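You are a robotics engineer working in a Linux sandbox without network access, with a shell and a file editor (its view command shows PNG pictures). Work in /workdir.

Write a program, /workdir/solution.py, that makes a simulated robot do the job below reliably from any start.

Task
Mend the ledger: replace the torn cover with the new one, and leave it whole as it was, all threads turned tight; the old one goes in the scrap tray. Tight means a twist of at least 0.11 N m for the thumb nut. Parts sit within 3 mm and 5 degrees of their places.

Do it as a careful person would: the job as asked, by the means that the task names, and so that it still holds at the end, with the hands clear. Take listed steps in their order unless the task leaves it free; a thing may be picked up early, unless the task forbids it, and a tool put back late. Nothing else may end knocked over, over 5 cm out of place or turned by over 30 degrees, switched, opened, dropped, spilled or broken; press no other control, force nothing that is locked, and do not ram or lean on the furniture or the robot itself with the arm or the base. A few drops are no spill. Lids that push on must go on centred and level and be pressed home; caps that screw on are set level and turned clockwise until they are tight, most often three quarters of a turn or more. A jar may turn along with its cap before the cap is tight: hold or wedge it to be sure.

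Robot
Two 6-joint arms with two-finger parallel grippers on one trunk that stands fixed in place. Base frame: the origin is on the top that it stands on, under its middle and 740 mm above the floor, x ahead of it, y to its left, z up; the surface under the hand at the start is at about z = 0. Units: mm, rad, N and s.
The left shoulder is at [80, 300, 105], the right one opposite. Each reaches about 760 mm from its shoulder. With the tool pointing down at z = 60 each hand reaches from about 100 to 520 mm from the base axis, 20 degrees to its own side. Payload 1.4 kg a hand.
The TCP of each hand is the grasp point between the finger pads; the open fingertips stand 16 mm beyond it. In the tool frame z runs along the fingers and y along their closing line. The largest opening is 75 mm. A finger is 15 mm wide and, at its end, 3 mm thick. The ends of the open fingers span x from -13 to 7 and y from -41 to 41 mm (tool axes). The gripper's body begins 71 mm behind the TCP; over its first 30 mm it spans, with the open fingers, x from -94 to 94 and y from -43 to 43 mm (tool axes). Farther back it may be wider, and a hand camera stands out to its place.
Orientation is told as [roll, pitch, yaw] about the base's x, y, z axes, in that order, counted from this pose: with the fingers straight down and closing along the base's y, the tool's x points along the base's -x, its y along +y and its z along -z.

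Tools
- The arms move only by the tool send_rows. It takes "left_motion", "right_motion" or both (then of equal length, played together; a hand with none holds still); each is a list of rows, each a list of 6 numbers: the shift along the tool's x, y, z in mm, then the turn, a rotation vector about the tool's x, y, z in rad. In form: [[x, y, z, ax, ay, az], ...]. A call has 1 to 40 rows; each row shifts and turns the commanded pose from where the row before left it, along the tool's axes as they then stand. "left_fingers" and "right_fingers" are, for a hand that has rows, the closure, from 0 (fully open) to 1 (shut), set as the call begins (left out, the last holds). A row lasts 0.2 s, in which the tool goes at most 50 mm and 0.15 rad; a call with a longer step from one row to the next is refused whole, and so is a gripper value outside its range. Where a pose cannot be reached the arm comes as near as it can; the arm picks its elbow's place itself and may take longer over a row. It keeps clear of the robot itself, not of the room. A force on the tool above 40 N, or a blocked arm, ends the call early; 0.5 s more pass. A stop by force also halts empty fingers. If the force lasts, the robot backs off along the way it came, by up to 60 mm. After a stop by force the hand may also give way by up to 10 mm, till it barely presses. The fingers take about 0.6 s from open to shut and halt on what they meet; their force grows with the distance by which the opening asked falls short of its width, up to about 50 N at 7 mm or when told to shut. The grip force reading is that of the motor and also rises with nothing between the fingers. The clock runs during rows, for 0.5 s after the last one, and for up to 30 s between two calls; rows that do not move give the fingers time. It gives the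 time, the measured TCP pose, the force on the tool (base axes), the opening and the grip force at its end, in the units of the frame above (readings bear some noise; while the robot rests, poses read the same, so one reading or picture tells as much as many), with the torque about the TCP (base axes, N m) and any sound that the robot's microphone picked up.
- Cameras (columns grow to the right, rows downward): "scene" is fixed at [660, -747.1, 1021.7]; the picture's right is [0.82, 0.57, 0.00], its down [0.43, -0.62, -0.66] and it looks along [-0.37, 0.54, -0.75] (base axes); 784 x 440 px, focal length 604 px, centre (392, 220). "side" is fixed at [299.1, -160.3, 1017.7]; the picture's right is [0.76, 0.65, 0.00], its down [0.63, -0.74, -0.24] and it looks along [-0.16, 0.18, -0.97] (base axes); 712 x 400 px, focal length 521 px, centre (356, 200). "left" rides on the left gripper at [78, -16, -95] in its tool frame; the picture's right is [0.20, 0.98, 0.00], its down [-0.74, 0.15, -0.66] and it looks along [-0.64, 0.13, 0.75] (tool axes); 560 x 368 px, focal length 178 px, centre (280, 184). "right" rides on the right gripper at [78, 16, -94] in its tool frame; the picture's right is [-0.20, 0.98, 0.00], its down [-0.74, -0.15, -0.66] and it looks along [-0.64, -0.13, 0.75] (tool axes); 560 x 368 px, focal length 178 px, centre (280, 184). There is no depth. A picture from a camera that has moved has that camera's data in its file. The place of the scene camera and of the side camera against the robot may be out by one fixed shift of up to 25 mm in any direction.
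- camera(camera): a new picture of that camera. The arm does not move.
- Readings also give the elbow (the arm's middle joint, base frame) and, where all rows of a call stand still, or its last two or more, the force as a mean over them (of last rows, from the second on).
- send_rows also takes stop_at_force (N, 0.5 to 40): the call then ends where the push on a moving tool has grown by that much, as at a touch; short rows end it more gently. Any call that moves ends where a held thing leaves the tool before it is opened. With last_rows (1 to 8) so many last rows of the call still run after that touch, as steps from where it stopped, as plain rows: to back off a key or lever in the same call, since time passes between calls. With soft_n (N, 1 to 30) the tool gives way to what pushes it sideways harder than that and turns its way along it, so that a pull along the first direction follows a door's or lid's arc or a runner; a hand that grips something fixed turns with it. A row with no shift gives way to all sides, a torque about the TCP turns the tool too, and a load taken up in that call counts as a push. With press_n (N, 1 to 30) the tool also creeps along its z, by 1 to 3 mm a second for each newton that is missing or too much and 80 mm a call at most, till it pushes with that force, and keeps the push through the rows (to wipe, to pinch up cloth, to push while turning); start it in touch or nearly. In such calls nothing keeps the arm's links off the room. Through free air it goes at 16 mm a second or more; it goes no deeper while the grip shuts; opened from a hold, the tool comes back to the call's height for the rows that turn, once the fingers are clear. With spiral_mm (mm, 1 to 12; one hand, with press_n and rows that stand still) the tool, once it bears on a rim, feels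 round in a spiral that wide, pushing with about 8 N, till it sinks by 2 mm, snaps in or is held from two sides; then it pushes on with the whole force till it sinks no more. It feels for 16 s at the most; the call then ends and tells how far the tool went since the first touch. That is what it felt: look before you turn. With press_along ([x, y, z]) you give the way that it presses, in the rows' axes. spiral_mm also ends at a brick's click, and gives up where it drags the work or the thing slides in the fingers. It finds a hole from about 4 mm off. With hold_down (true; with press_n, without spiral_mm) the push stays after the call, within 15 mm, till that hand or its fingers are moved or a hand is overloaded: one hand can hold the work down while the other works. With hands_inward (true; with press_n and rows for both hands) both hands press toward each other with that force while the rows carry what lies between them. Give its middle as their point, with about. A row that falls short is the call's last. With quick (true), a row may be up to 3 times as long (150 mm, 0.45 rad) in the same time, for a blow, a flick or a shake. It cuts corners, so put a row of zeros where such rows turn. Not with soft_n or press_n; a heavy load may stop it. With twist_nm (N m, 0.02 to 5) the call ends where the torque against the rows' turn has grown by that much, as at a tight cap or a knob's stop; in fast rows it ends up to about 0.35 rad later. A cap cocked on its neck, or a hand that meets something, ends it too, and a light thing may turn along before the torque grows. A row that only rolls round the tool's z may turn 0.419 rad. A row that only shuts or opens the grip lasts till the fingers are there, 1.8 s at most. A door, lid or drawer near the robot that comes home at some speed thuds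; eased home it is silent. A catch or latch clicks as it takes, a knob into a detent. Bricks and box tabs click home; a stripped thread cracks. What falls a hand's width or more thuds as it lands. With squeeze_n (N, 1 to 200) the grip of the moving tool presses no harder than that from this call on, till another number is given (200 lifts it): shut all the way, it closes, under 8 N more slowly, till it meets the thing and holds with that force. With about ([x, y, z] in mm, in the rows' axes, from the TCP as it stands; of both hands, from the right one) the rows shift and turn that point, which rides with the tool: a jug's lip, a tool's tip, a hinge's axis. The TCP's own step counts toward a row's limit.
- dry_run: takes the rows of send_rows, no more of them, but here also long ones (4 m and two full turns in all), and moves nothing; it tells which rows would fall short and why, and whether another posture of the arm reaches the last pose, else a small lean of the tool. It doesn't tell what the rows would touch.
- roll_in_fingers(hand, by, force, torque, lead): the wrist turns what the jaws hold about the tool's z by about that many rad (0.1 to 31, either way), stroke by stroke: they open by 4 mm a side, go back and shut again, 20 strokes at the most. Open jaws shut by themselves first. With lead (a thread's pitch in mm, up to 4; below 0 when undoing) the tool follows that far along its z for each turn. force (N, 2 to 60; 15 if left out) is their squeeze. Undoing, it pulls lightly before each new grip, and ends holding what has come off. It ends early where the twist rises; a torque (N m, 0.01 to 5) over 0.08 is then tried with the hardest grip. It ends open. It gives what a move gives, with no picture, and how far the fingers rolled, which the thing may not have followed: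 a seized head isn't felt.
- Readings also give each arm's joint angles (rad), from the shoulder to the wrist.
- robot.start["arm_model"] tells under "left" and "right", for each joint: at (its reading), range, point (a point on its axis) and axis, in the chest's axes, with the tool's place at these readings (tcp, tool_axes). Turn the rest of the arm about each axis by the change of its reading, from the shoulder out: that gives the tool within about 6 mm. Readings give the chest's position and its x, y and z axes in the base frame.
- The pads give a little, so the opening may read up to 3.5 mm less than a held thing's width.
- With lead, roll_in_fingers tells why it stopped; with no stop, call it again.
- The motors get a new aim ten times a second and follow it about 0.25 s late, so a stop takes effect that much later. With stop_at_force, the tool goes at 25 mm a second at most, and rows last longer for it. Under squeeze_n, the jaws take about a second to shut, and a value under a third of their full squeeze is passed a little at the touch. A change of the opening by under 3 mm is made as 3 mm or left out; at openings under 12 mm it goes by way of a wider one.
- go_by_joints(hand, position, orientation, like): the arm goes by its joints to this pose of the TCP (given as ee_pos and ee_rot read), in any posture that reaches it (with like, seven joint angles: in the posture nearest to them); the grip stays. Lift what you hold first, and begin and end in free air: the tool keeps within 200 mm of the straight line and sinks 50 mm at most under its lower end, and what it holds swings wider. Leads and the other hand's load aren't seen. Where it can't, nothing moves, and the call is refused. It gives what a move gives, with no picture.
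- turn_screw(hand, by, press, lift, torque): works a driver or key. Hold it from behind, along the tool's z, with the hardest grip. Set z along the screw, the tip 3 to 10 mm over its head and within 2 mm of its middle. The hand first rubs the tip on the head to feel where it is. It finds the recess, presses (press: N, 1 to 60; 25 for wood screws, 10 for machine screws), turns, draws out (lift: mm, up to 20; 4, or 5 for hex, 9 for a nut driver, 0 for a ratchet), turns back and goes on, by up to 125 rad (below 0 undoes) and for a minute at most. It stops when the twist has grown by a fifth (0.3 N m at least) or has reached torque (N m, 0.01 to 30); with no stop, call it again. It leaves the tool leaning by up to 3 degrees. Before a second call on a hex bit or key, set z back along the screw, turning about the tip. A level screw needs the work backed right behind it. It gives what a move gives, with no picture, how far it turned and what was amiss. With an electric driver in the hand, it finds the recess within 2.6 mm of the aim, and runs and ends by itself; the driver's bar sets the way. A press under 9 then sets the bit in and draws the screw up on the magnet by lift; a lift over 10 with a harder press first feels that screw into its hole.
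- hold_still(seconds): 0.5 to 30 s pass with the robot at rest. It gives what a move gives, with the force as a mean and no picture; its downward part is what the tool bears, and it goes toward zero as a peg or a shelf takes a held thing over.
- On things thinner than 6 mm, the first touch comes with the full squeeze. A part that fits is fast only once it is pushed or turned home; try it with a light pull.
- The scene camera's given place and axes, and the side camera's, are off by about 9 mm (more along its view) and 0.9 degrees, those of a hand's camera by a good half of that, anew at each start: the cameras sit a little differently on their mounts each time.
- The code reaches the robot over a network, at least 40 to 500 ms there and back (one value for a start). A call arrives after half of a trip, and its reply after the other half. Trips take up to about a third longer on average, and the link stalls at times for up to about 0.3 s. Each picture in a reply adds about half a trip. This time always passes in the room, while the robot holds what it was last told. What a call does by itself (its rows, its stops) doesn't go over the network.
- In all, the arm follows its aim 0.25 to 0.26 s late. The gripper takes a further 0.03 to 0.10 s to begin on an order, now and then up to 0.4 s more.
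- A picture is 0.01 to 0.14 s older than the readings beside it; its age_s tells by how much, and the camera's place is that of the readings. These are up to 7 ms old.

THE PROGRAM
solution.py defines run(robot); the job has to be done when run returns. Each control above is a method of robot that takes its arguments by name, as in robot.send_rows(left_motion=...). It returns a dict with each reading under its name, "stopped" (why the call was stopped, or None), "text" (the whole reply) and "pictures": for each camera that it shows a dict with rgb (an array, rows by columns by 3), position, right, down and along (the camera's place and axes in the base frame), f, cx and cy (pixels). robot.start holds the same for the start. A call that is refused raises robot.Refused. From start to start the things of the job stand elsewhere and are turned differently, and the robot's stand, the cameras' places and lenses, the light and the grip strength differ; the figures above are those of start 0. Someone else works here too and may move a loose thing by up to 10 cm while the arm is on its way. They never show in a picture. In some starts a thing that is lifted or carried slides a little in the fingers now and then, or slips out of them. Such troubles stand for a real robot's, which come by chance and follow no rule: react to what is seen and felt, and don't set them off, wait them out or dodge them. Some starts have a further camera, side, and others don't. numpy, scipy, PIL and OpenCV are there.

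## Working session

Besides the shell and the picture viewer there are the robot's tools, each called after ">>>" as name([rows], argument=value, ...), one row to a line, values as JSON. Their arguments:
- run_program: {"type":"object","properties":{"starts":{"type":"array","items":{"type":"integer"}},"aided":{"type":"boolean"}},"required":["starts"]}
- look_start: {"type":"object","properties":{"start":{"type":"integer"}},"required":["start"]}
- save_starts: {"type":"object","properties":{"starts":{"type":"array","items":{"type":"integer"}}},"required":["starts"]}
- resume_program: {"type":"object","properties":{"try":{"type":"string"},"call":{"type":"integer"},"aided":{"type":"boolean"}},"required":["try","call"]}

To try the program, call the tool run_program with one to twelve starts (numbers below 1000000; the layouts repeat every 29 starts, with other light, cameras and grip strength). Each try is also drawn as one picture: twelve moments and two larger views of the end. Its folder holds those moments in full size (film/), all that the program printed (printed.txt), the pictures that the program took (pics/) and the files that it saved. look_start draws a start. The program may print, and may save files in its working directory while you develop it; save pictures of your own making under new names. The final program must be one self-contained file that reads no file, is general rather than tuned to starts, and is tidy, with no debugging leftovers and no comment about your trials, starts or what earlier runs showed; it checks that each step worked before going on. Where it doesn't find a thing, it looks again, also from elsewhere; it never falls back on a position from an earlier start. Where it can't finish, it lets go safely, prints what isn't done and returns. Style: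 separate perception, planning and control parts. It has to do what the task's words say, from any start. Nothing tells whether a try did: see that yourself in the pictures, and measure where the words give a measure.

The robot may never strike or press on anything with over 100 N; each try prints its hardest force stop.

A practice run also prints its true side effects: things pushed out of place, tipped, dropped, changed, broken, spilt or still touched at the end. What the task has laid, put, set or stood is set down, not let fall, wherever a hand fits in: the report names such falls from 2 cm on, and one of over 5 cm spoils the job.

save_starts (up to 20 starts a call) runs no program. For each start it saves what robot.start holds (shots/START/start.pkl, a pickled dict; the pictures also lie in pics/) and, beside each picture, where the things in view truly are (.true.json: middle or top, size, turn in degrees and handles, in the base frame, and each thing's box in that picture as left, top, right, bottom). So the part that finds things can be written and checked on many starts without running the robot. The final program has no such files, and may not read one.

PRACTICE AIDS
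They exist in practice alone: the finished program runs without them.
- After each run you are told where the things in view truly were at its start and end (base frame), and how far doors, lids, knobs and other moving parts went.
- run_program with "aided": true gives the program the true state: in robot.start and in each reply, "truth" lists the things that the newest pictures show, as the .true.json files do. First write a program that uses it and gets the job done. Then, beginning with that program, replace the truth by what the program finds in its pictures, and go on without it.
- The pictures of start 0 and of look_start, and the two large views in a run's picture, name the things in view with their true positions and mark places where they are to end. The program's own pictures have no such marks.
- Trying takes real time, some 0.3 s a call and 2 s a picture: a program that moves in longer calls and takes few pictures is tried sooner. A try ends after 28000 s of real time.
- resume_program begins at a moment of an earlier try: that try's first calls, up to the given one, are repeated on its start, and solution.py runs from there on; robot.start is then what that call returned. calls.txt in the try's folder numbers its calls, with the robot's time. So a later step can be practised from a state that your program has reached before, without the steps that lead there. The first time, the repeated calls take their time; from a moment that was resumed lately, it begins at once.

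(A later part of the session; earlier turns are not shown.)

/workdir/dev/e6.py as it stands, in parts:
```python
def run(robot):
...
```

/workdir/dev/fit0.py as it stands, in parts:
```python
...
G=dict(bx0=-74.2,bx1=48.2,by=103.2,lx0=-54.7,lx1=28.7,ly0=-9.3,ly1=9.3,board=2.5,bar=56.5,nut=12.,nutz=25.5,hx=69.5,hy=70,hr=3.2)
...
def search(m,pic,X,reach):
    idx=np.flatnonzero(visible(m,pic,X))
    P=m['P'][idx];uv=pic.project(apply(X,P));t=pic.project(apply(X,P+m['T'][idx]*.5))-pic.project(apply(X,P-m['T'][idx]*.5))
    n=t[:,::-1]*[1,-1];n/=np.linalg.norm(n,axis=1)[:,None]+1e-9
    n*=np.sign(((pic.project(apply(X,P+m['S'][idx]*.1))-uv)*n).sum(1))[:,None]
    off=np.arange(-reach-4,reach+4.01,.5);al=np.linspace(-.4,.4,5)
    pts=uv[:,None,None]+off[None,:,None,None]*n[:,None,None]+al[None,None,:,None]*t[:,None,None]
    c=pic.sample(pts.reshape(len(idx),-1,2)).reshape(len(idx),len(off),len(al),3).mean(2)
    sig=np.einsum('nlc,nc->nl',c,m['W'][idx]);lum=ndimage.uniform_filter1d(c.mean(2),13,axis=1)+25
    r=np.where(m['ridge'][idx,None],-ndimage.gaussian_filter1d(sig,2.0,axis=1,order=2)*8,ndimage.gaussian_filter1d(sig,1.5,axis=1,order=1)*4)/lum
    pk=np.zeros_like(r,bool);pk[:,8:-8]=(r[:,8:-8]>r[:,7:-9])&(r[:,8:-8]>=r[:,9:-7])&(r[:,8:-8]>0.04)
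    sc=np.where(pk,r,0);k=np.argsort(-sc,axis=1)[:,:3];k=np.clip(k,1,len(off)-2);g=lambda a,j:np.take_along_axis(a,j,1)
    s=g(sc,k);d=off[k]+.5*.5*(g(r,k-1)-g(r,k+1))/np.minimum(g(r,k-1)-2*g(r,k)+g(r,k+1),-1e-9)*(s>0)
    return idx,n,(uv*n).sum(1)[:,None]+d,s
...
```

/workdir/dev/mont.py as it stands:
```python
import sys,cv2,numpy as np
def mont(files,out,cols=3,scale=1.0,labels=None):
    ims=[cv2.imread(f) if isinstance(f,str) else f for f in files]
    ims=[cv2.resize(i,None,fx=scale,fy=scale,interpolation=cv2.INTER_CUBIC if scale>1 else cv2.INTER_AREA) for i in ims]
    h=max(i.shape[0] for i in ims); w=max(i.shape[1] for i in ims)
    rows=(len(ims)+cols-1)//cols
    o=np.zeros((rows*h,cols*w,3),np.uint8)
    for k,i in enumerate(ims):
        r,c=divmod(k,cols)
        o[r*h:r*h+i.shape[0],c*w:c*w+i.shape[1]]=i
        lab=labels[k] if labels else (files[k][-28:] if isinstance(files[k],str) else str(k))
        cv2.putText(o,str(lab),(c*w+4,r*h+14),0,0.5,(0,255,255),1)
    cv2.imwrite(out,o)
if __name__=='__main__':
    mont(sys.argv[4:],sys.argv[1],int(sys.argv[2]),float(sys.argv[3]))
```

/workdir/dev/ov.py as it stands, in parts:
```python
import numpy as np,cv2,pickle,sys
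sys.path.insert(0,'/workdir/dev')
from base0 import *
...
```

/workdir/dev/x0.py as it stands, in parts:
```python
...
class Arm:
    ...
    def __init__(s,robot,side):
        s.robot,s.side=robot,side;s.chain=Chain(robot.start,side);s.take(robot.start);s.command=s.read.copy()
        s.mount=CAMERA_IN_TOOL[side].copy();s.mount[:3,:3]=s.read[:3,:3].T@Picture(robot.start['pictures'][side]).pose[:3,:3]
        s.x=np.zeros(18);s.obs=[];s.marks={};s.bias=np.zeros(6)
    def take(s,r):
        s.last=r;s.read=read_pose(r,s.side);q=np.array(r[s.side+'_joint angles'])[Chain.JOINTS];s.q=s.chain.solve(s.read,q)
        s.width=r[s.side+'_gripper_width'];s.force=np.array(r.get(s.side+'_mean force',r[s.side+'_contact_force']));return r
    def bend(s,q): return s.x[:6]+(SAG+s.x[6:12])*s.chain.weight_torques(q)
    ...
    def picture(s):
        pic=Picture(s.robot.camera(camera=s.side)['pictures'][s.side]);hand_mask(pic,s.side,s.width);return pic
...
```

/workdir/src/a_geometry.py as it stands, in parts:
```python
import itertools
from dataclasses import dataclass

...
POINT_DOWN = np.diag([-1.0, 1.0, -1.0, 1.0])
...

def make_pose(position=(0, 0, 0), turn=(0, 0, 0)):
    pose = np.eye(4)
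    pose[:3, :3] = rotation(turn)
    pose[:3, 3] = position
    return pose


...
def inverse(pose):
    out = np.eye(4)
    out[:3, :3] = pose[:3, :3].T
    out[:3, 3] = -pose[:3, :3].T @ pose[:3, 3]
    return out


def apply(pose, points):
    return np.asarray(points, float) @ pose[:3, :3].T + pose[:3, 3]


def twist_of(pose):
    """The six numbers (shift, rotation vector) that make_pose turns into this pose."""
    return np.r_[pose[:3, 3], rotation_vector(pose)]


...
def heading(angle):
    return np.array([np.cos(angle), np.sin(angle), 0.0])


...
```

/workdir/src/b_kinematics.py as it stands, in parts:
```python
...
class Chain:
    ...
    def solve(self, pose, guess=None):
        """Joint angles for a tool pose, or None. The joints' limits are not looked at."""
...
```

View /workdir/view/m.png

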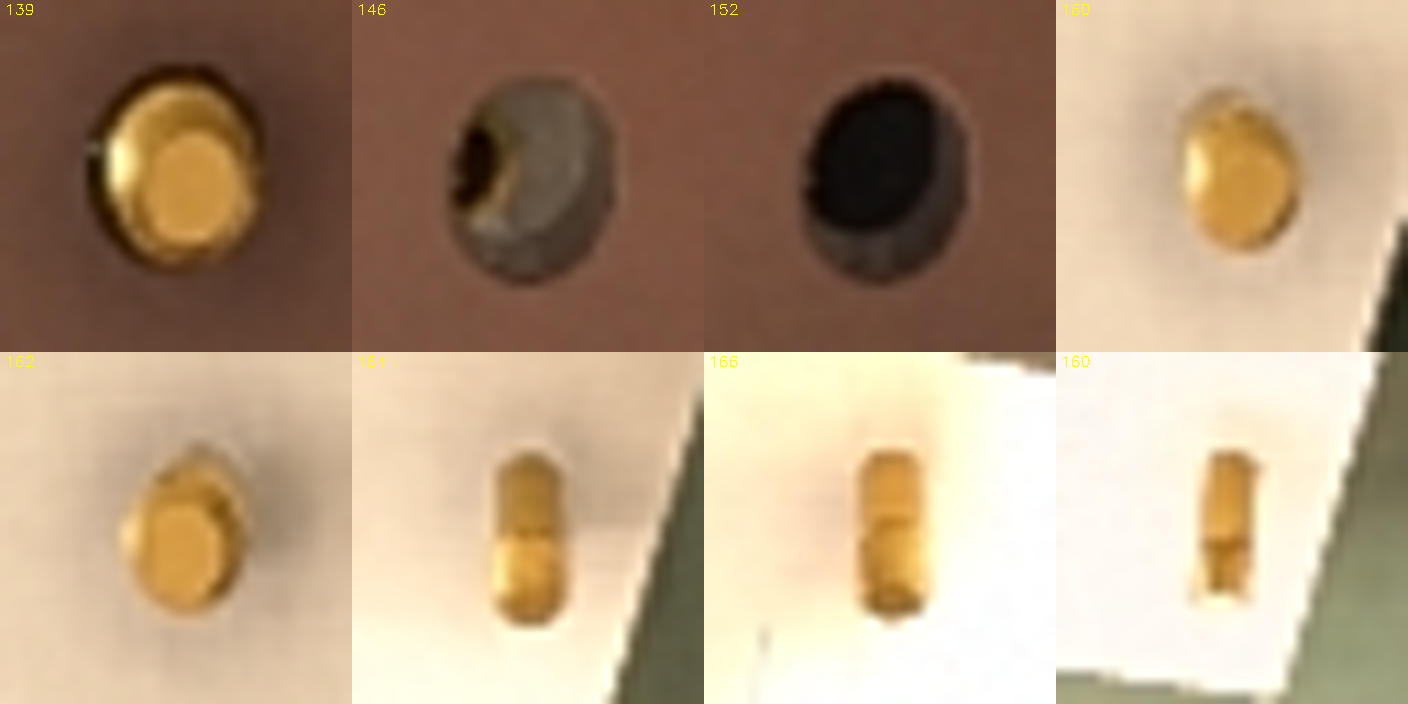

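```bash
cd /workdir; cat >> src/a_geometry.py <<'E'


def adjoint(pose):
    """Carries a small twist from the pose's own axes into those that the pose is given in."""
    out = np.zeros((6, 6))
    out[:3, :3] = out[3:, 3:] = pose[:3, :3]
    out[:3, 3:] = np.cross(pose[:3, 3], pose[:3, :3].T).T
    return out
E
cat > src/d_edges.py <<'E'


# =====================================================================================
# Perception, first part: fitting the outline of a thing to a picture
# =====================================================================================

class Picture:
    """A picture, its lens, its camera's pose and a mask of what is known to be in the way."""

    def __init__(self, data):
        self.rgb = np.asarray(data["rgb"], np.float32)
        self.focal = data["f"]
        self.centre = np.array([data["cx"], data["cy"]]) - 0.5
        axes = np.array([data["right"], data["down"], data["along"]]).T
        self.pose = make_pose(data["position"], Rotation.from_matrix(axes).as_rotvec())
        self.hidden = np.zeros(self.rgb.shape[:2], np.uint8)

    def project(self, points):
        """Pixels of points that are given in the camera's axes."""
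        return self.focal * points[..., :2] / np.maximum(points[..., 2:], 1e-3) + self.centre

    def sample(self, pixels):
        pixels = pixels.astype(np.float32)
        return cv2.remap(self.rgb, pixels[..., 0], pixels[..., 1], cv2.INTER_CUBIC,
                         borderMode=cv2.BORDER_REPLICATE)

    def shows(self, points):
        """Which of these points, in the camera's axes, lie in the open part of the picture."""
        pixels = self.project(points)
        size = np.array(self.hidden.shape[::-1])
        inside = (points[..., 2] > 20) & ((pixels > 3) & (pixels < size - 4)).all(-1)
        cells = np.clip(pixels, 0, size - 1).astype(int)
        return inside & (self.hidden[cells[..., 1], cells[..., 0]] == 0)

    def hide(self, points, grow=2):
        """Masks the convex body round these points, which are given in the camera's axes."""
        points = points[points[:, 2] > 10]
        if len(points) >= 3:
            hull = cv2.convexHull(np.clip(self.project(points), -4000, 4000).astype(np.int32))
            cv2.fillConvexPoly(self.hidden, hull, 1)
            cv2.polylines(self.hidden, [hull], True, 1, 2 * grow + 1)


@dataclass
class Edges:
    """Short pieces of edge in a thing's own axes."""
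    points: np.ndarray
    along: np.ndarray       # each piece from end to end
    inward: np.ndarray      # toward the side that has the stated contrast
    contrast: np.ndarray    # the colour of that side less the other's
    ridge: np.ndarray       # thin lines rather than steps
    facing: np.ndarray      # a piece is seen only from this side
    radius: np.ndarray      # not 0: the flank of an upright cylinder round the point

    def __getitem__(self, which):
        return Edges(*(values[which] for values in vars(self).values()))


class Outline:
    """The edges of a thing, and the solid blocks of it that may hide some of them."""

    def __init__(self):
        self.pieces, self.blocks = [], []

    def add(self, point, along, inward, contrast, ridge=False, facing=(0, 0, 1), radius=0.0):
        contrast = np.asarray(contrast, float)
        self.pieces.append((point, along, inward, contrast / np.linalg.norm(contrast), ridge,
                            facing, radius))

    def line(self, start, end, inward, contrast, step=7.0, **kind):
        start, end = np.array(start, float), np.array(end, float)
        count = max(1, round(np.linalg.norm(end - start) / step))
        for k in range(count):
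            self.add(start + (end - start) * (k + 0.5) / count, (end - start) / count, inward,
                     contrast, **kind)

    def ring(self, centre, radius, contrast, count=16, **kind):
        for angle in np.arange(count) * 2 * np.pi / count:
            self.add(centre + radius * heading(angle), heading(angle + np.pi / 2) * radius * 0.2,
                     -heading(angle), contrast, **kind)

    def flanks(self, foot, height, radius, contrast, count=4):
        for side, k in itertools.product((-1, 1), range(count)):
            self.add(np.add(foot, (0, 0, height * (k + 0.5) / count)), (0, 0, height / count),
                     (0, 0, 0), contrast, radius=side * radius)

    @cached_property
    def edges(self):
        return Edges(*(np.array(values, float) for values in zip(*self.pieces)))

    def seen_from(self, picture, pose):
        """The edges that show when the thing has this pose in the camera's axes."""
        eye = inverse(pose)[:3, 3]
        edges = self.edges[np.arange(len(self.pieces))]
        across = np.cross((0, 0, 1), eye - edges.points)
        across /= np.linalg.norm(across, axis=1, keepdims=True) + 1e-9
        edges.points += across * edges.radius[:, None]
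        edges.inward -= across * np.sign(edges.radius)[:, None]
        sight = eye - edges.points + 1e-9
        keep = (sight * edges.facing).sum(1) > 0.02 * np.linalg.norm(sight, axis=1)
        for low, high in self.blocks:
            first = (np.array(low) + 0.3 - edges.points) / sight
            second = (np.array(high) - 0.3 - edges.points) / sight
            enter, leave = np.minimum(first, second).max(1), np.maximum(first, second).min(1)
            keep &= (leave <= enter) | (enter <= 0)
        return edges[keep & picture.shows(apply(pose, edges.points))]


@dataclass
class Fit:
    pose: np.ndarray        # of the thing in the camera's axes, held toward the guess
    free_pose: np.ndarray   # the same by the picture alone
    weight: np.ndarray      # the picture's information on a twist in the thing's axes
    matched: int
    share: float            # of the edges in view, those that were found

    def good(self, matched=40, share=0.7):
        return self.matched >= matched and self.share >= share


def edge_candidates(picture, edges, pose, reach):
    """Across each edge: its normal in the picture, and the three best places with their strengths."""
    def pixels(points):
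        return picture.project(apply(pose, points))

    middle = pixels(edges.points)
    along = pixels(edges.points + edges.along / 2) - pixels(edges.points - edges.along / 2)
    normals = along[:, ::-1] * [1, -1]
    normals /= np.linalg.norm(normals, axis=1, keepdims=True) + 1e-9
    inward = pixels(edges.points + edges.inward * 0.1) - middle
    normals *= np.where((inward * normals).sum(1) < 0, -1, 1)[:, None]

    offsets = np.arange(-reach - 4, reach + 4.01, 0.5)
    grid = (middle[:, None, None] + offsets[None, :, None, None] * normals[:, None, None]
            + np.linspace(-0.4, 0.4, 5)[None, None, :, None] * along[:, None, None])
    colours = picture.sample(grid.reshape(len(middle), -1, 2)).reshape(*grid.shape[:3], 3).mean(2)
    signal = np.einsum("nlc,nc->nl", colours, edges.contrast)
    response = np.where(edges.ridge[:, None] > 0,
                        -8 * ndimage.gaussian_filter1d(signal, 2.0, axis=1, order=2),
                        4 * ndimage.gaussian_filter1d(signal, 1.5, axis=1, order=1))
    response /= ndimage.uniform_filter1d(colours.mean(2), 13, axis=1) + 25

    inner = response[:, 8:-8]
    peaks = np.where((inner > response[:, 7:-9]) & (inner >= response[:, 9:-7]) & (inner > 0.04),
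                     inner, 0)
    best = np.argsort(-peaks, axis=1)[:, :3]
    strength = np.take_along_axis(peaks, best, 1)
    before, at, after = (np.take_along_axis(response, best + 8 + k, 1) for k in (-1, 0, 1))
    fine = 0.25 * (before - after) / np.minimum(before - 2 * at + after, -1e-9) * (strength > 0)
    return normals, (middle * normals).sum(1)[:, None] + offsets[best + 8] + fine, strength


def edge_slopes(picture, points, normals, pose):
    """How each edge moves across itself with a twist in the thing's axes."""
    seen = apply(pose, points)
    depth = np.maximum(seen[:, 2:], 1.0)
    slope = np.c_[normals / depth, -(normals * seen[:, :2]).sum(1, keepdims=True) / depth ** 2]
    slope = picture.focal * slope @ pose[:3, :3]
    return np.c_[slope, np.cross(points, slope)]


FIT_STAGES = ((30, (14, 9, 6, 4, 3)), (10, (4, 3, 2)), (4, (1.5, 1.0, 0.7)), (3, (0.7, 0.6, 0.6)))


def fit_outline(outline, picture, guess, spread, first_stage=0):
    """Draws the outline onto the picture's edges, with ever less tolerance for a miss.

    The guess is in the camera's axes; spread tells how far it may be off, as a twist.
    """
    pose, prior = guess.copy(), np.diag(np.asarray(spread, float) ** -2)
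    for reach, tolerances in FIT_STAGES[first_stage:]:
        edges = outline.seen_from(picture, pose)
        if len(edges.points) < 4:
            return Fit(guess, guess, np.zeros((6, 6)), 0, 0.0)
        normals, places, strength = edge_candidates(picture, edges, pose, reach)
        for tolerance in np.repeat(tolerances, 3):
            now = (picture.project(apply(pose, edges.points)) * normals).sum(1)
            misses = places - now[:, None]
            belief = np.minimum(strength, 0.3) * np.exp(-0.5 * (misses / tolerance) ** 2)
            belief /= belief.sum(1, keepdims=True) + 0.03
            slopes = edge_slopes(picture, edges.points, normals, pose)
            weight = (slopes.T * belief.sum(1)) @ slopes / tolerance ** 2
            pull = slopes.T @ (belief * misses).sum(1) / tolerance ** 2
            step = np.linalg.solve(weight + prior, pull - prior @ twist_of(inverse(guess) @ pose))
            last, pose = pose, pose @ make_pose(step[:3], step[3:])
    free = np.linalg.solve(weight + np.diag([1e-3] * 3 + [50.0] * 3), pull)
    found = belief.sum(1) > 0.4
    return Fit(pose, last @ make_pose(free[:3], free[3:]), weight, int(found.sum()), found.mean())
E
sed -i 's/^from dataclasses import dataclass/from dataclasses import dataclass\nfrom functools import cached_property/' src/a_geometry.py
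cat > dev/lib.py <<'E'
import sys,pickle,glob,json,time
sys.path.insert(0,'/workdir/dev')
for f in sorted(glob.glob('/workdir/src/*.py')): exec(compile(open(f).read(),f,'exec'))
from mont import mont
np.set_printoptions(suppress=True,precision=2,linewidth=200)
def rp(reply,side):
    pose=np.eye(4);pose[:3,:3]=Rotation.from_euler('xyz',reply[side+'_ee_rot']).as_matrix();pose[:3,3]=reply[side+'_ee_pos'];return pose@POINT_DOWN
def misses(o,pic,X):
    e=o.seen_from(pic,X);n,pl,s=edge_candidates(pic,e,X,3);m=pl-(pic.project(apply(X,e.points))*n).sum(1)[:,None]
    b=np.minimum(s,.3)*np.exp(-.5*(m/.7)**2);b/=b.sum(1,keepdims=True)+.03
    return e,n,(b*m).sum(1)/(b.sum(1)+1e-9),b.sum(1)
def draw(o,pic,X,S=2,gamma=.8,crop=None):
    im=cv2.resize((255*(np.clip(pic.rgb,0,255)/255)**gamma).astype(np.uint8)[:,:,::-1].copy(),None,fx=S,fy=S,interpolation=cv2.INTER_CUBIC)
    if len(o.seen_from(pic,X).points):
        e,n,m,w=misses(o,pic,X)
        for p,w in zip(pic.project(apply(X,e.points)),w): cv2.circle(im,tuple(int(v) for v in((p+.5)*S-.5)*8),10,(0,255,0) if w>.4 else (0,0,255),-1,cv2.LINE_AA,3)
    cs,_=cv2.findContours(cv2.resize(pic.hidden,None,fx=S,fy=S,interpolation=0),1,1);cv2.drawContours(im,cs,-1,(255,0,255),1)
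    if crop: im=im[int(crop[1]*S):int(crop[3]*S),int(crop[0]*S):int(crop[2]*S)]
    return im
E
cat > dev/fing.py <<'E'
from lib import *
D=[]
for s in range(40):
    st=pickle.load(open(f'/workdir/shots/{s}/start.pkl','rb'))
    for h in('left','right'):
        p=Picture(st['pictures'][h]);M=inverse(rp(st,h))@p.pose;M[:3,3]=(77.8,16.15*(1 if h=='right' else -1),-94.9)
        D.append(dict(p=p,X0=inverse(M),w=st[h+'_gripper_width'],h=h,M=M))
for h in('left','right'): print(h,np.round(np.mean([twist_of(d['M']) for d in D if d['h']==h],0),4).tolist(),np.std([twist_of(d['M']) for d in D if d['h']==h],0)*57)
Z=[15.5,13,6,-2,-12,-24,-36]
def model(g,w):
    o=Outline();xb,xf,t=g[:7],g[7:14],g[14:21]
    for s in(-1,1):
        for i in range(6):
            a,b=(xb[i],s*w/2,Z[i]),(xb[i+1],s*w/2,Z[i+1]);c,d=(xf[i],s*(w/2+t[i]),Z[i]),(xf[i+1],s*(w/2+t[i+1]),Z[i+1]);n=[1,3,3,3,3,3][i]
            if i: o.line(a,b,(1,s,0),(-1,-1,-1),step=np.linalg.norm(np.subtract(a,b))/n,facing=(1,0,-1))
            o.line(c,d,(-1,-s,0),(-1,-1,-1),step=np.linalg.norm(np.subtract(c,d))/n,facing=(1,0,-1))
        o.line((g[21],s*(w/2+.5),16),(g[21],s*(w/2+2),16),(0,0,-1),(-1,-1,-1),facing=(1,0,-1))
    return o
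g=np.r_[[-2,-4,-8,-12,-17,-23,-29],[5,6,6,6.5,7,8,9],[2.5,3,4.5,6,9,14,19],5.]
if __name__=='__main__':
    mont([draw(model(g,75),d['p'],d['X0'],4,.6,(180,140,380,280)) for d in D[:4]],'/workdir/view/m.png',2)
E
cd dev; python3 fing.py
```

```text
left [77.8, -16.15, -94.9, -0.5994, -0.4883, 1.3037] [0.   0.   0.   0.07 0.05 0.07]
right [77.8, 16.15, -94.9, -0.5147, -0.6326, 1.6899] [0.   0.   0.   0.05 0.07 0.07]
```

View /workdir/view/m.png

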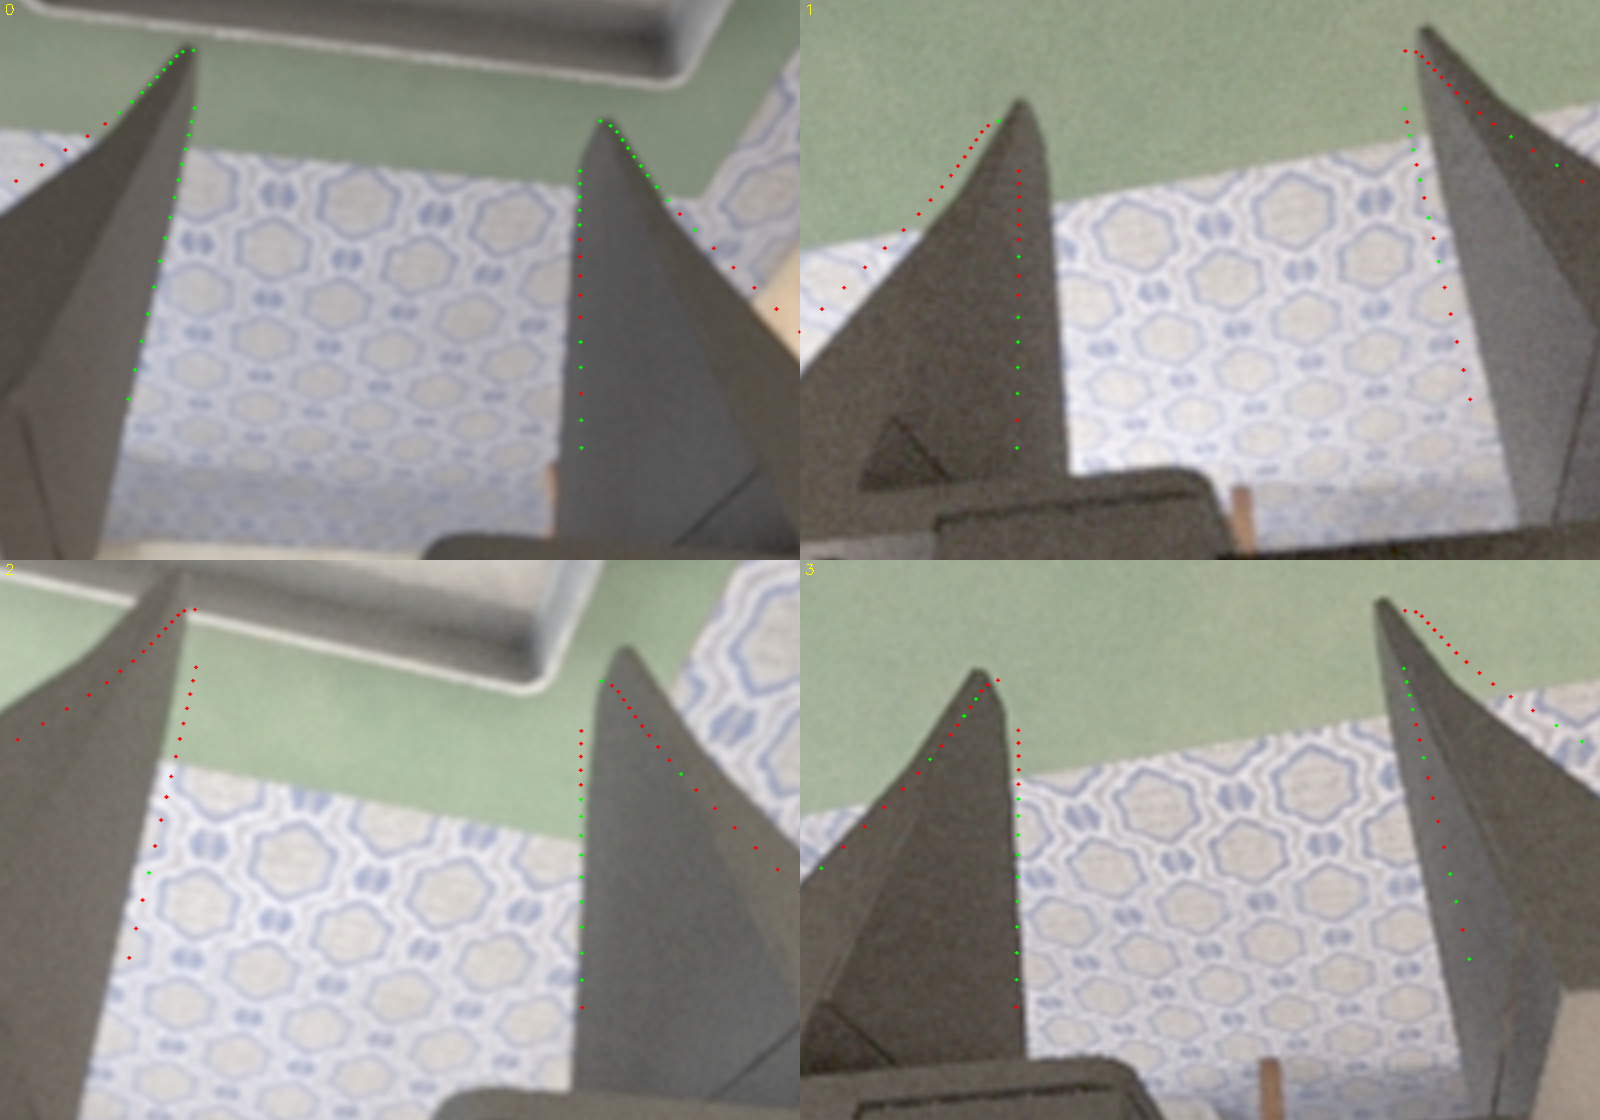

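```bash
cd /workdir/dev; cat > shape.py <<'E'
from lib import *
def tune(D,model,g,gs,rounds=6,first=0,refit=True,verbose=True):
    """D: dicts with p, X0, spread, arg; joint fit of shape g (prior sigma gs) and poses."""
    g0=g.copy()
    for d in D: d.setdefault('X',d['X0'])
    for it in range(rounds):
        A=np.diag(gs**-2.);b=(g0-g)/gs**2;cache={};R=[];Q=[]
        for d in D:
            key=d['arg']
            if key not in cache: cache[key]=[model(g,*key)]+[model(g+.01*e,*key) for e in np.eye(len(g))]
            os=cache[key];o=os[0]
            if it<3 and refit: d['X']=fit_outline(o,d['p'],d['X0'],d['spread'],first).pose
            X=d['X'];p=d['p']
            if len(o.seen_from(p,X).points)<8: continue
            e,n,m,w=misses(o,p,X)
            if it<2:
                n,pl,s=edge_candidates(p,e,X,5);mm=pl-(p.project(apply(X,e.points))*n).sum(1)[:,None];bb=np.minimum(s,.3)*np.exp(-.5*(mm/2.5)**2);bb/=bb.sum(1,keepdims=True)+.03;w=bb.sum(1);m=(bb*mm).sum(1)/(w+1e-9)
            d['q']=(w>.4).mean();Q.append(d['q'])
            if it>1 and d['q']<.6: continue
            full=o.edges;eye=inverse(X)[:3,3];ac=np.cross((0,0,1),eye-full.points);ac/=np.linalg.norm(ac,axis=1,keepdims=True)+1e-9
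            P0=full.points+ac*full.radius[:,None];idx=[int(np.argmin(np.abs(P0-P).sum(1))) for P in e.points]
            Js=edge_slopes(p,e.points,n,X)
            Jg=np.array([(Js[:,:3]*((oo.edges.points+ac*oo.edges.radius[:,None]-P0)[idx]/.01)).sum(1) for oo in os[1:]]).T
            W=w/.4**2;Pi=np.diag(np.array(d['spread'],float)**-2);Hp=(Js.T*W)@Js+Pi;bp=Js.T@(W*m)-Pi@twist_of(inverse(d['X0'])@X);C=(Js.T*W)@Jg
            A+=(Jg.T*W)@Jg-C.T@np.linalg.solve(Hp,C);b+=Jg.T@(W*m)-C.T@np.linalg.solve(Hp,bp);d['back']=(Hp,bp,C);R.append((w*m*m).sum()/w.sum())
        dg=np.linalg.solve(A,b);g=g+dg
        for d in D:
            if 'back' in d: Hp,bp,C=d.pop('back');s=np.linalg.solve(Hp,bp-C@dg);d['X']=d['X']@make_pose(s[:3],s[3:])
        if verbose: print(it,'rms',np.sqrt(np.mean(R)).round(3),'share',np.mean(Q).round(2),np.min(Q).round(2),len(R))
    return g,np.sqrt(np.diag(np.linalg.inv(A)))
E
cat > fing2.py <<'E'
from fing import *
from shape import tune
import fing
def model(g,w):
    o=Outline();xb,xf,t=g[:7],g[7:14],g[14:21]
    for s in(-1,1):
        for i in range(6):
            a,b=np.array((xb[i],s*w/2,Z[i])),np.array((xb[i+1],s*w/2,Z[i+1]));c,d=np.array((xf[i],s*(w/2+t[i]),Z[i])),np.array((xf[i+1],s*(w/2+t[i+1]),Z[i+1]));n=[1,3,3,3,3,3][i]
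            for k in range(n):
                u=(k+.5)/n
                if i: o.add(a+(b-a)*u,(b-a)/n,(1,s,0),(-1,-1,-1),facing=(1,0,-1))
                o.add(c+(d-c)*u,(d-c)/n,(-1,-s,0),(-1,-1,-1),facing=(1,0,-1))
        o.add((g[21],s*(w/2+1.2),16),(0,1.5,0),(0,0,-1),(-1,-1,-1),facing=(1,0,-1))
    return o
for d in D: d['arg']=(75,);d['spread']=[3]*3+[.006]*3
g=np.r_[[-2,-4,-8,-12,-18,-26,-36],[5,6,6,6.5,7,8,9],[2.5,3,4.5,6,9,14,19],5.]
g[14:21]=[2.5,3,4.5,6,8,11,15]
g,sd=tune(D,model,g,np.r_[[5]*7,[2]*7,[4]*7,3.],rounds=4)
g,sd=tune(D,model,g,np.r_[[5]*7,[3]*7,[4]*7,3.],rounds=8)
print(g[:7],g[7:14],g[14:],sd,sep='\n')
E=np.array([twist_of(inverse(d['X'])@d['X0']) for d in D])*[1,1,1,57,57,57];print(E[0::2].mean(0),E[1::2].mean(0),E.std(0),np.abs(E).max(0))
mont([draw(model(g,75),d['p'],d['X'],4,.6,(180,140,380,280)) for d in D[:4]],'/workdir/view/m.png',2)
for s in(4,1,12):
    for k in(0,1): d=D[2*s+k];print(s,d['h'],twist_of(d['X0']@inverse(d['X']))*[1,1,1,57,57,57],d['q'])
E
python3 fing2.py
```

```text
left [77.8, -16.15, -94.9, -0.5994, -0.4883, 1.3037] [0.   0.   0.   0.07 0.05 0.07]
right [77.8, 16.15, -94.9, -0.5147, -0.6326, 1.6899] [0.   0.   0.   0.05 0.07 0.07]
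0 rms 0.706 share 0.99 0.95 80
1 rms 0.344 share 1.0 0.98 80
2 rms 0.215 share 0.99 0.95 80
3 rms 0.188 share 0.99 0.95 80
0 rms 0.317 share 1.0 0.97 80
1 rms 0.312 share 1.0 0.97 80
2 rms 0.206 share 0.99 0.97 80
3 rms 0.184 share 0.99 0.97 80
4 rms 0.179 share 1.0 0.97 80
5 rms 0.179 share 1.0 0.97 80
6 rms 0.18 share 1.0 0.97 80
7 rms 0.178 share 1.0 0.97 80
[ -2.    -7.09 -13.36 -19.29 -25.72 -33.71 -41.71]
[13.02  7.49  7.77  8.12  8.64 10.22 10.59]
[-6.28  2.29  3.31  4.47  5.74  8.84 13.51  6.64]
[5.   0.38 0.36 0.35 0.35 0.35 0.36 1.26 0.35 0.33 0.33 0.33 0.34 0.35 1.71 0.12 0.09 0.08 0.08 0.14 0.18 0.34]
[-0.4   0.72  1.23  0.36 -0.04 -0.12] [ 0.28 -0.93  3.11 -0.64  0.03  0.11] [4.6  2.74 4.59 0.57 0.28 0.21] [12.31  7.48 14.29  1.2   0.64  0.56]
4 left [ 4.23 -1.36 -4.36  0.41 -0.11  0.05] 1.0
4 right [ 0.98 -1.54 -0.12  0.73  0.54  0.72] 1.0
1 left [-0.23  3.07 11.29 -0.18 -0.18 -0.44] 1.0
1 right [ 2.98  0.61 -1.33 -0.13  0.3   0.54] 1.0
12 left [-0.19 -0.72  9.67 -0.02  0.04 -0.09] 0.96875
12 right [-3.6  -4.57  9.14 -0.3   0.52  0.42] 1.0
```

```bash
cd /workdir/dev; cat > fing3.py <<'E'
from fing import *
from shape import tune
Z=[14,6,-2,-12,-24,-36]
def model(g,w):
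    o=Outline()
    for s in(-1,1):
        xb,xf,t=g[:6]+s*g[19],g[6:12]+s*g[20],g[12:18];y=w/2+g[21];z=np.array(Z)+g[22]+s*g[23]
        for i in range(5):
            a,b=np.array((xb[i],s*y,z[i])),np.array((xb[i+1],s*y,z[i+1]));c,d=np.array((xf[i],s*(y+t[i]),z[i])),np.array((xf[i+1],s*(y+t[i+1]),z[i+1]));n=3
            for k in range(n):
                u=(k+.5)/n
                o.add(a+(b-a)*u,(b-a)/n,(1,s,0),(-1,-1,-1),facing=(1,0,-1))
                o.add(c+(d-c)*u,(d-c)/n,(-1,-s,0),(-1,-1,-1),facing=(1,0,-1))
        o.add((g[18]+s*g[20],s*(y+1.0),16+g[22]+s*g[23]),(0,1.5,0),(0,0,-1),(-1,-1,-1),facing=(1,0,-1))
    return o
for d in D: d['arg']=(75,);d['spread']=[4]*3+[.006]*3
g=np.r_[[-6.2,-13.36,-19.29,-25.72,-33.71,-41.71],[7.49,7.77,8.12,8.64,10.22,10.59],[2.1,3.31,4.47,5.74,8.84,13.51],6.6,0,0,0,0,0]
g,sd=tune(D,model,g,np.r_[[8]*6,[5]*6,[4]*6,5.,1,1,1,4,1],rounds=10,verbose=False)
print(g[:6],g[6:12],g[12:18],g[18:],sd,sep='\n')
E=np.array([twist_of(inverse(d['X'])@d['X0']) for d in D])*[1,1,1,57,57,57];print(E[0::2].mean(0),E[1::2].mean(0),E.std(0),np.abs(E).max(0))
E=np.array([twist_of(d['X0']@inverse(d['X'])) for d in D])*[1,1,1,57,57,57];print('camera axes',E[0::2].mean(0),E[1::2].mean(0),E.std(0),np.abs(E).max(0))
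for run in('005_start4','005_start1','005_start12','010_start4'):
    L=pickle.load(open(f'/workdir/runs/{run}/log.pkl','rb'));out={}
    for n,k,r in L:
        if 'left_ee_pos' in r: last=r
        for h in('left','right'):
            if h in r['pictures']:
                d=D[2*int(run.split('start')[1])+(h=='right')];w=last[h+'_gripper_width']
                if last[h+'_grasp_force']>3: continue
                f=fit_outline(model(g,w),Picture(r['pictures'][h]),d['X0'],[4]*3+[.006]*3)
                if f.share>.8: out.setdefault((h,round(w/3)*3),[]).append(twist_of(inverse(f.pose)@d['X0'])*[1,1,1,57,57,57])
    for k,v in sorted(out.items()): print(run,k,len(v),np.mean(v,0),np.std(v,0))
E
python3 fing3.py
```

```text
left [77.8, -16.15, -94.9, -0.5994, -0.4883, 1.3037] [0.   0.   0.   0.07 0.05 0.07]
right [77.8, 16.15, -94.9, -0.5147, -0.6326, 1.6899] [0.   0.   0.   0.05 0.07 0.07]
[ -6.39 -13.5  -19.01 -25.52 -33.47 -41.54]
[ 8.54  9.    9.2  10.31 11.46 12.03]
[ 2.37  3.44  4.67  5.66  9.41 13.82]
[ 8.75 -0.4  -0.13 -0.57 -5.4   0.21]
[1.39 1.35 1.32 1.33 1.32 1.33 0.92 0.92 0.92 0.92 0.91 0.91 0.14 0.12 0.11 0.11 0.16 0.18 0.76 0.21 0.14 0.47 1.13 0.21]
[-0.49  0.87 -0.71  0.47 -0.03 -0.09] [ 0.32 -1.23  0.83 -0.63  0.03  0.16] [4.54 2.78 4.49 0.61 0.29 0.22] [12.17  7.55 11.87  1.16  0.68  0.61]
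camera axes [ 1.41  1.1  -0.1   0.07 -0.29 -0.37] [-2.06 -0.26  0.59  0.16  0.35  0.52] [2.94 2.51 5.75 0.29 0.37 0.53] [ 7.81  5.92 14.75  0.76  0.87  1.18]
005_start4 ('left', 30) 26 [0.38 4.04 2.71 0.47 1.2  0.5 ] [0.18 0.09 0.35 0.06 0.06 0.1 ]
005_start4 ('left', 75) 1 [ 5.07  3.08 -3.72  0.18  0.31  0.08] [0. 0. 0. 0. 0. 0.]
005_start4 ('right', 30) 23 [-2.37  1.05  5.94 -0.55  0.82 -0.3 ] [0.24 0.09 0.55 0.47 0.3  0.16]
005_start4 ('right', 75) 1 [ 1.95  2.28 -0.33 -0.9   0.42  0.25] [0. 0. 0. 0. 0. 0.]
005_start1 ('left', 30) 26 [-13.51   2.46  10.59   0.75   0.95   0.41] [0.32 0.13 0.74 0.09 0.07 0.22]
005_start1 ('left', 75) 1 [-9.88  1.56  4.32  0.41 -0.21 -0.18] [0. 0. 0. 0. 0. 0.]
005_start1 ('right', 30) 21 [-4.01  2.27  1.23 -0.91  0.74 -0.27] [0.18 0.06 0.39 0.08 0.1  0.21]
005_start1 ('right', 75) 1 [-0.45  3.22 -3.84 -0.48 -0.2   0.24] [0. 0. 0. 0. 0. 0.]
005_start12 ('left', 30) 25 [-9.28  2.15 11.32  0.56  1.09  0.41] [0.32 0.12 0.74 0.07 0.11 0.22]
005_start12 ('left', 75) 1 [-5.72  1.25  5.74  0.14 -0.01 -0.05] [0. 0. 0. 0. 0. 0.]
005_start12 ('right', 30) 23 [-5.61 -3.88 11.67 -0.77  0.83 -0.39] [0.29 0.11 0.64 0.1  0.09 0.2 ]
005_start12 ('right', 75) 1 [-2.33 -3.3   7.06 -0.48 -0.31  0.08] [0. 0. 0. 0. 0. 0.]
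010_start4 ('left', 36) 4 [1.63 3.92 0.98 0.31 1.01 0.38] [0.38 0.14 0.74 0.1  0.01 0.08]
010_start4 ('left', 39) 2 [2.04 3.84 0.07 0.39 0.97 0.55] [0.17 0.08 0.41 0.07 0.   0.06]
010_start4 ('left', 42) 4 [ 2.46  3.66 -0.24  0.46  0.98  0.33] [0.12 0.01 0.19 0.01 0.06 0.03]
010_start4 ('left', 54) 16 [ 3.72  3.41 -1.83  0.38  0.73  0.24] [0.08 0.04 0.14 0.07 0.04 0.1 ]
010_start4 ('left', 75) 1 [ 5.07  3.08 -3.72  0.18  0.31  0.08] [0. 0. 0. 0. 0. 0.]
010_start4 ('right', 75) 1 [ 1.95  2.28 -0.33 -0.9   0.42  0.25] [0. 0. 0. 0. 0. 0.]
```

```bash
cd /workdir/dev; cat > shape.py <<'E'
from lib import *
def tune(D,model,g,gs,rounds=6,first=0,refit=3,verbose=True,wide=2):
    """D: dicts with pics=[(picture,arg)], X0, spread; joint fit of shape g (prior sigma gs) and poses."""
    g0=g.copy()
    for d in D: d.setdefault('X',d['X0'])
    for it in range(rounds):
        A=np.diag(gs**-2.);b=(g0-g)/gs**2;cache={};R=[];Q=[]
        for d in D:
            Pi=np.diag(np.array(d['spread'],float)**-2);Hp=Pi.copy();C=np.zeros((6,len(g)))
            if it<refit: p,key=d['pics'][0];d['X']=fit_outline(model(g,*key),p,d['X0'],d['spread'],first).pose
            X=d['X'];bp=-Pi@twist_of(inverse(d['X0'])@X)
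            for p,key in d['pics']:
                if key not in cache: cache[key]=[model(g,*key)]+[model(g+.01*e,*key) for e in np.eye(len(g))]
                os=cache[key];o=os[0]
                if len(o.seen_from(p,X).points)<8: continue
                e,n,m,w=misses(o,p,X)
                if it<wide:
                    n,pl,s=edge_candidates(p,e,X,5);mm=pl-(p.project(apply(X,e.points))*n).sum(1)[:,None];bb=np.minimum(s,.3)*np.exp(-.5*(mm/2.5)**2);bb/=bb.sum(1,keepdims=True)+.03;w=bb.sum(1);m=(bb*mm).sum(1)/(w+1e-9)
                d['q']=(w>.4).mean();Q.append(d['q'])
                if it>=wide and d['q']<.6: continue
                full=o.edges;eye=inverse(X)[:3,3];ac=np.cross((0,0,1),eye-full.points);ac/=np.linalg.norm(ac,axis=1,keepdims=True)+1e-9
                P0=full.points+ac*full.radius[:,None];idx=[int(np.argmin(np.abs(P0-P).sum(1))) for P in e.points]
                Js=edge_slopes(p,e.points,n,X)
                Jg=np.array([(Js[:,:3]*((oo.edges.points+ac*oo.edges.radius[:,None]-P0)[idx]/.01)).sum(1) for oo in os[1:]]).T
                W=w/.4**2;Hp+=(Js.T*W)@Js;bp+=Js.T@(W*m);C+=(Js.T*W)@Jg;A+=(Jg.T*W)@Jg;b+=Jg.T@(W*m);R.append((w*m*m).sum()/w.sum())
            A-=C.T@np.linalg.solve(Hp,C);b-=C.T@np.linalg.solve(Hp,bp);d['back']=(Hp,bp,C)
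        dg=np.linalg.solve(A,b);g=g+dg
        for d in D: Hp,bp,C=d.pop('back');s=np.linalg.solve(Hp,bp-C@dg);d['X']=d['X']@make_pose(s[:3],s[3:])
        if verbose or it==rounds-1: print(it,'rms',np.sqrt(np.mean(R)).round(3),'share',np.mean(Q).round(2),np.min(Q).round(2),len(R))
    return g,np.sqrt(np.diag(np.linalg.inv(A)))
E
python3 - <<'E'
s=open('fing3.py').read()
s=s.replace("for d in D: d['arg']=(75,);d['spread']=[4]*3+[.006]*3","""for d in D: d['pics']=[(d['p'],(75,))];d['spread']=[4]*3+[.006]*3
for run in('005_start4','005_start1','005_start12','010_start4'):
    L=pickle.load(open(f'/workdir/runs/{run}/log.pkl','rb'))
    for i,(n,k,r) in enumerate(L):
        if 'left_ee_pos' in r: last=r
        for h in('left','right'):
            if i and h in r['pictures'] and last[h+'_grasp_force']<3 and i%2: D[2*int(run.split('start')[1])+(h=='right')]['pics'].append((Picture(r['pictures'][h]),(last[h+'_gripper_width'],)))""")
s=s.replace("5.,1,1,1,4,1],rounds=10,verbose=False","5.,1,1,3,6,1],rounds=14,verbose=False,wide=6")
open('fing3.py','w').write(s)
E
python3 fing3.py
```

```text
left [77.8, -16.15, -94.9, -0.5994, -0.4883, 1.3037] [0.   0.   0.   0.07 0.05 0.07]
right [77.8, 16.15, -94.9, -0.5147, -0.6326, 1.6899] [0.   0.   0.   0.05 0.07 0.07]
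13 rms 0.32 share 0.98 0.63 172
[-13.2  -19.93 -24.92 -31.16 -38.67 -46.23]
[5.3  5.79 6.06 7.28 8.39 9.11]
[ 2.85  3.92  5.07  6.18 10.07 14.32]
[ 6.85 -0.06  0.18  1.32 -2.52 -0.32]
[0.48 0.46 0.45 0.45 0.45 0.46 0.44 0.44 0.44 0.44 0.44 0.44 0.06 0.05 0.04 0.05 0.09 0.1  0.44 0.07 0.04 0.02 0.48 0.08]
[-0.11  0.16 -0.98  0.47 -0.04 -0.25] [ 0.49 -0.25  0.98 -0.73  0.04  0.32] [4.74 2.71 4.75 0.67 0.46 0.36] [12.82  7.25 12.64  1.68  2.12  0.83]
camera axes [ 0.57  0.87 -0.64  0.06 -0.19 -0.49] [-1.08 -0.56  0.47  0.19  0.32  0.7 ] [2.64 2.82 6.05 0.48 0.33 0.66] [ 7.55  7.09 15.4   2.42  0.92  1.37]
005_start4 ('left', 30) 26 [ 6.23  2.66 -5.71  0.33  0.66  0.34] [0.25 0.11 0.44 0.08 0.05 0.07]
005_start4 ('left', 75) 1 [ 5.65  2.47 -4.04  0.19  0.19 -0.05] [0. 0. 0. 0. 0. 0.]
005_start4 ('right', 30) 24 [ 2.23  2.97 -1.23 -1.06  0.79 -0.17] [0.29 0.11 0.51 0.17 0.09 0.11]
005_start4 ('right', 75) 1 [ 2.08  3.39 -0.11 -0.98  0.35  0.38] [0. 0. 0. 0. 0. 0.]
005_start1 ('left', 30) 26 [-9.54  1.01  3.17  0.61  0.48  0.14] [0.38 0.15 0.85 0.12 0.08 0.19]
005_start1 ('left', 75) 1 [-10.     0.98   4.41   0.4   -0.3   -0.25] [0. 0. 0. 0. 0. 0.]
005_start1 ('right', 30) 23 [ 0.24  4.28 -5.58 -0.82  0.36 -0.01] [0.2  0.09 0.4  0.09 0.1  0.1 ]
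005_start1 ('right', 75) 1 [-0.39  4.39 -3.69 -0.54 -0.25  0.36] [0. 0. 0. 0. 0. 0.]
005_start12 ('left', 30) 26 [-4.96  0.64  4.25  0.37  0.6   0.26] [0.39 0.15 0.82 0.08 0.08 0.15]
005_start12 ('left', 75) 1 [-5.67  0.59  5.86  0.13 -0.16 -0.14] [0. 0. 0. 0. 0. 0.]
005_start12 ('right', 30) 24 [-1.21 -2.52  5.29 -0.72  0.33 -0.21] [0.39 0.16 0.73 0.18 0.07 0.12]
005_start12 ('right', 75) 1 [-2.29 -2.44  7.53 -0.55 -0.42  0.18] [0. 0. 0. 0. 0. 0.]
010_start4 ('left', 36) 4 [ 6.01  2.73 -5.34  0.28  0.61  0.3 ] [0.43 0.14 0.85 0.1  0.02 0.08]
010_start4 ('left', 39) 2 [ 6.24  2.7  -5.96  0.36  0.59  0.42] [0.04 0.05 0.16 0.07 0.   0.  ]
010_start4 ('left', 42) 4 [ 6.16  2.64 -5.49  0.39  0.63  0.29] [0.17 0.02 0.28 0.03 0.06 0.04]
010_start4 ('left', 54) 16 [ 5.92  2.6  -4.74  0.34  0.5   0.17] [0.11 0.06 0.19 0.08 0.04 0.1 ]
010_start4 ('left', 75) 1 [ 5.65  2.47 -4.04  0.19  0.19 -0.05] [0. 0. 0. 0. 0. 0.]
010_start4 ('right', 75) 1 [ 2.08  3.39 -0.11 -0.98  0.35  0.38] [0. 0. 0. 0. 0. 0.]
```

```bash
cd /workdir/dev; cat > fing4.py <<'E'
from fing import *
from shape import tune
Z=np.array([14,6,-2,-10,-22,-36.]);Y=38.5
XF=np.array([6.3,6.5,6.8,7.3,8.4,9.1])
def model(g,side):
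    o=Outline()
    for s,G in((-side,g[:13]),(side,g[13:])):   # near finger first; side=+1 for the left hand
        xb,t=G[:6],G[6:12]
        for i in range(5):
            a,b=np.array((xb[i],s*Y,Z[i])),np.array((xb[i+1],s*Y,Z[i+1]));c,d=np.array((XF[i],s*t[i],Z[i])),np.array((XF[i+1],s*t[i+1],Z[i+1]));n=3
            for k in range(n):
                u=(k+.5)/n
                o.add(a+(b-a)*u,(b-a)/n,(1,s,0),(-1,-1,-1),facing=(1,0,-1))
                o.add(c+(d-c)*u,(d-c)/n,(-1,-s,0),(-1,-1,-1),facing=(1,0,-1))
        o.add((G[12],s*(Y+.8),16),(0,1.5,0),(0,0,-1),(-1,-1,-1),facing=(1,0,-1))
    return o
for d in D: d['pics']=[(d['p'],(1 if d['h']=='left' else -1,))];d['spread']=[4.5,2.7,4.5]+[.005]*3
g=np.r_[[-7,-13.36,-19.29,-25,-33,-41.71],37.5+np.array([2.1,3.31,4.47,5.5,8.4,13.5]),6.6];g=np.r_[g,g]
g,sd=tune(D,model,g,np.ones(26)*8,rounds=14,verbose=False,wide=4)
print(g[:13].round(2).tolist(),g[13:].round(2).tolist(),sd,sep='\n')
E=np.array([twist_of(inverse(d['X'])@d['X0']) for d in D])*[1,1,1,57,57,57];print(E[0::2].mean(0),E[1::2].mean(0),E.std(0),np.abs(E).max(0))
E=np.array([twist_of(d['X0']@inverse(d['X'])) for d in D])*[1,1,1,57,57,57];print('camera axes',E[0::2].mean(0),E[1::2].mean(0),E.std(0),np.abs(E).max(0))
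f=fit_outline(model(g,1),D[8]['p'],D[8]['X0'],D[8]['spread']);print(np.sqrt(np.diag(np.linalg.inv(f.weight+np.diag(np.array(D[8]['spread'])**-2.))))*[1,1,1,57,57,57])
for s in(4,1,12):
    for k in(0,1): d=D[2*s+k];print(s,d['h'],twist_of(d['X0']@inverse(d['X']))*[1,1,1,57,57,57],d['q'])
mont([draw(model(g,d['pics'][0][1][0]),d['p'],d['X'],4,.6,(180,140,380,280)) for d in D[4:8]],'/workdir/view/m.png',2,.7)
E
python3 fing4.py
```

```text
left [77.8, -16.15, -94.9, -0.5994, -0.4883, 1.3037] [0.   0.   0.   0.07 0.05 0.07]
right [77.8, 16.15, -94.9, -0.5147, -0.6326, 1.6899] [0.   0.   0.   0.05 0.07 0.07]
13 rms 0.118 share 1.0 0.98 80
[-11.7, -18.75, -23.03, -27.21, -33.51, -41.08, 41.14, 42.43, 43.68, 44.74, 48.59, 53.87, 7.28]
[-10.28, -17.37, -23.13, -28.76, -37.32, -47.38, 40.95, 42.18, 43.3, 44.22, 47.74, 52.75, 7.25]
[0.94 0.76 0.68 0.69 0.69 0.72 0.13 0.12 0.12 0.13 0.15 0.14 0.14 0.73 0.66 0.62 0.63 0.63 0.64 0.27 0.27 0.26 0.27 0.28 0.28 0.14]
[ 0.07  0.28  1.5  -0.12 -0.04 -0.  ] [ 0.76 -0.52  3.42 -0.15  0.03  0.01] [4.71 2.72 4.7  0.26 0.24 0.15] [13.06  7.24 14.79  0.73  0.56  0.45]
camera axes [ 0.11 -1.14  1.12 -0.07  0.08  0.07] [-0.89 -2.59  2.16  0.06  0.1   0.1 ] [2.59 2.71 5.99 0.25 0.15 0.26] [ 6.98  7.97 16.82  0.62  0.53  0.69]
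[0.17 0.14 0.37 0.17 0.22 0.24]
4 left [ 3.36 -2.36 -4.73  0.21  0.14  0.4 ] 1.0
4 right [ 2.11 -2.46 -0.22  0.62  0.22  0.35] 1.0
1 left [-0.99  2.44 11.46 -0.22  0.03  0.06] 1.0
1 right [ 4.15 -0.09 -1.46 -0.15 -0.02  0.13] 1.0
12 left [-0.96 -1.55  9.79 -0.11  0.25  0.34] 1.0
12 right [-2.69 -5.36  9.1  -0.37  0.2   0.02] 1.0
```

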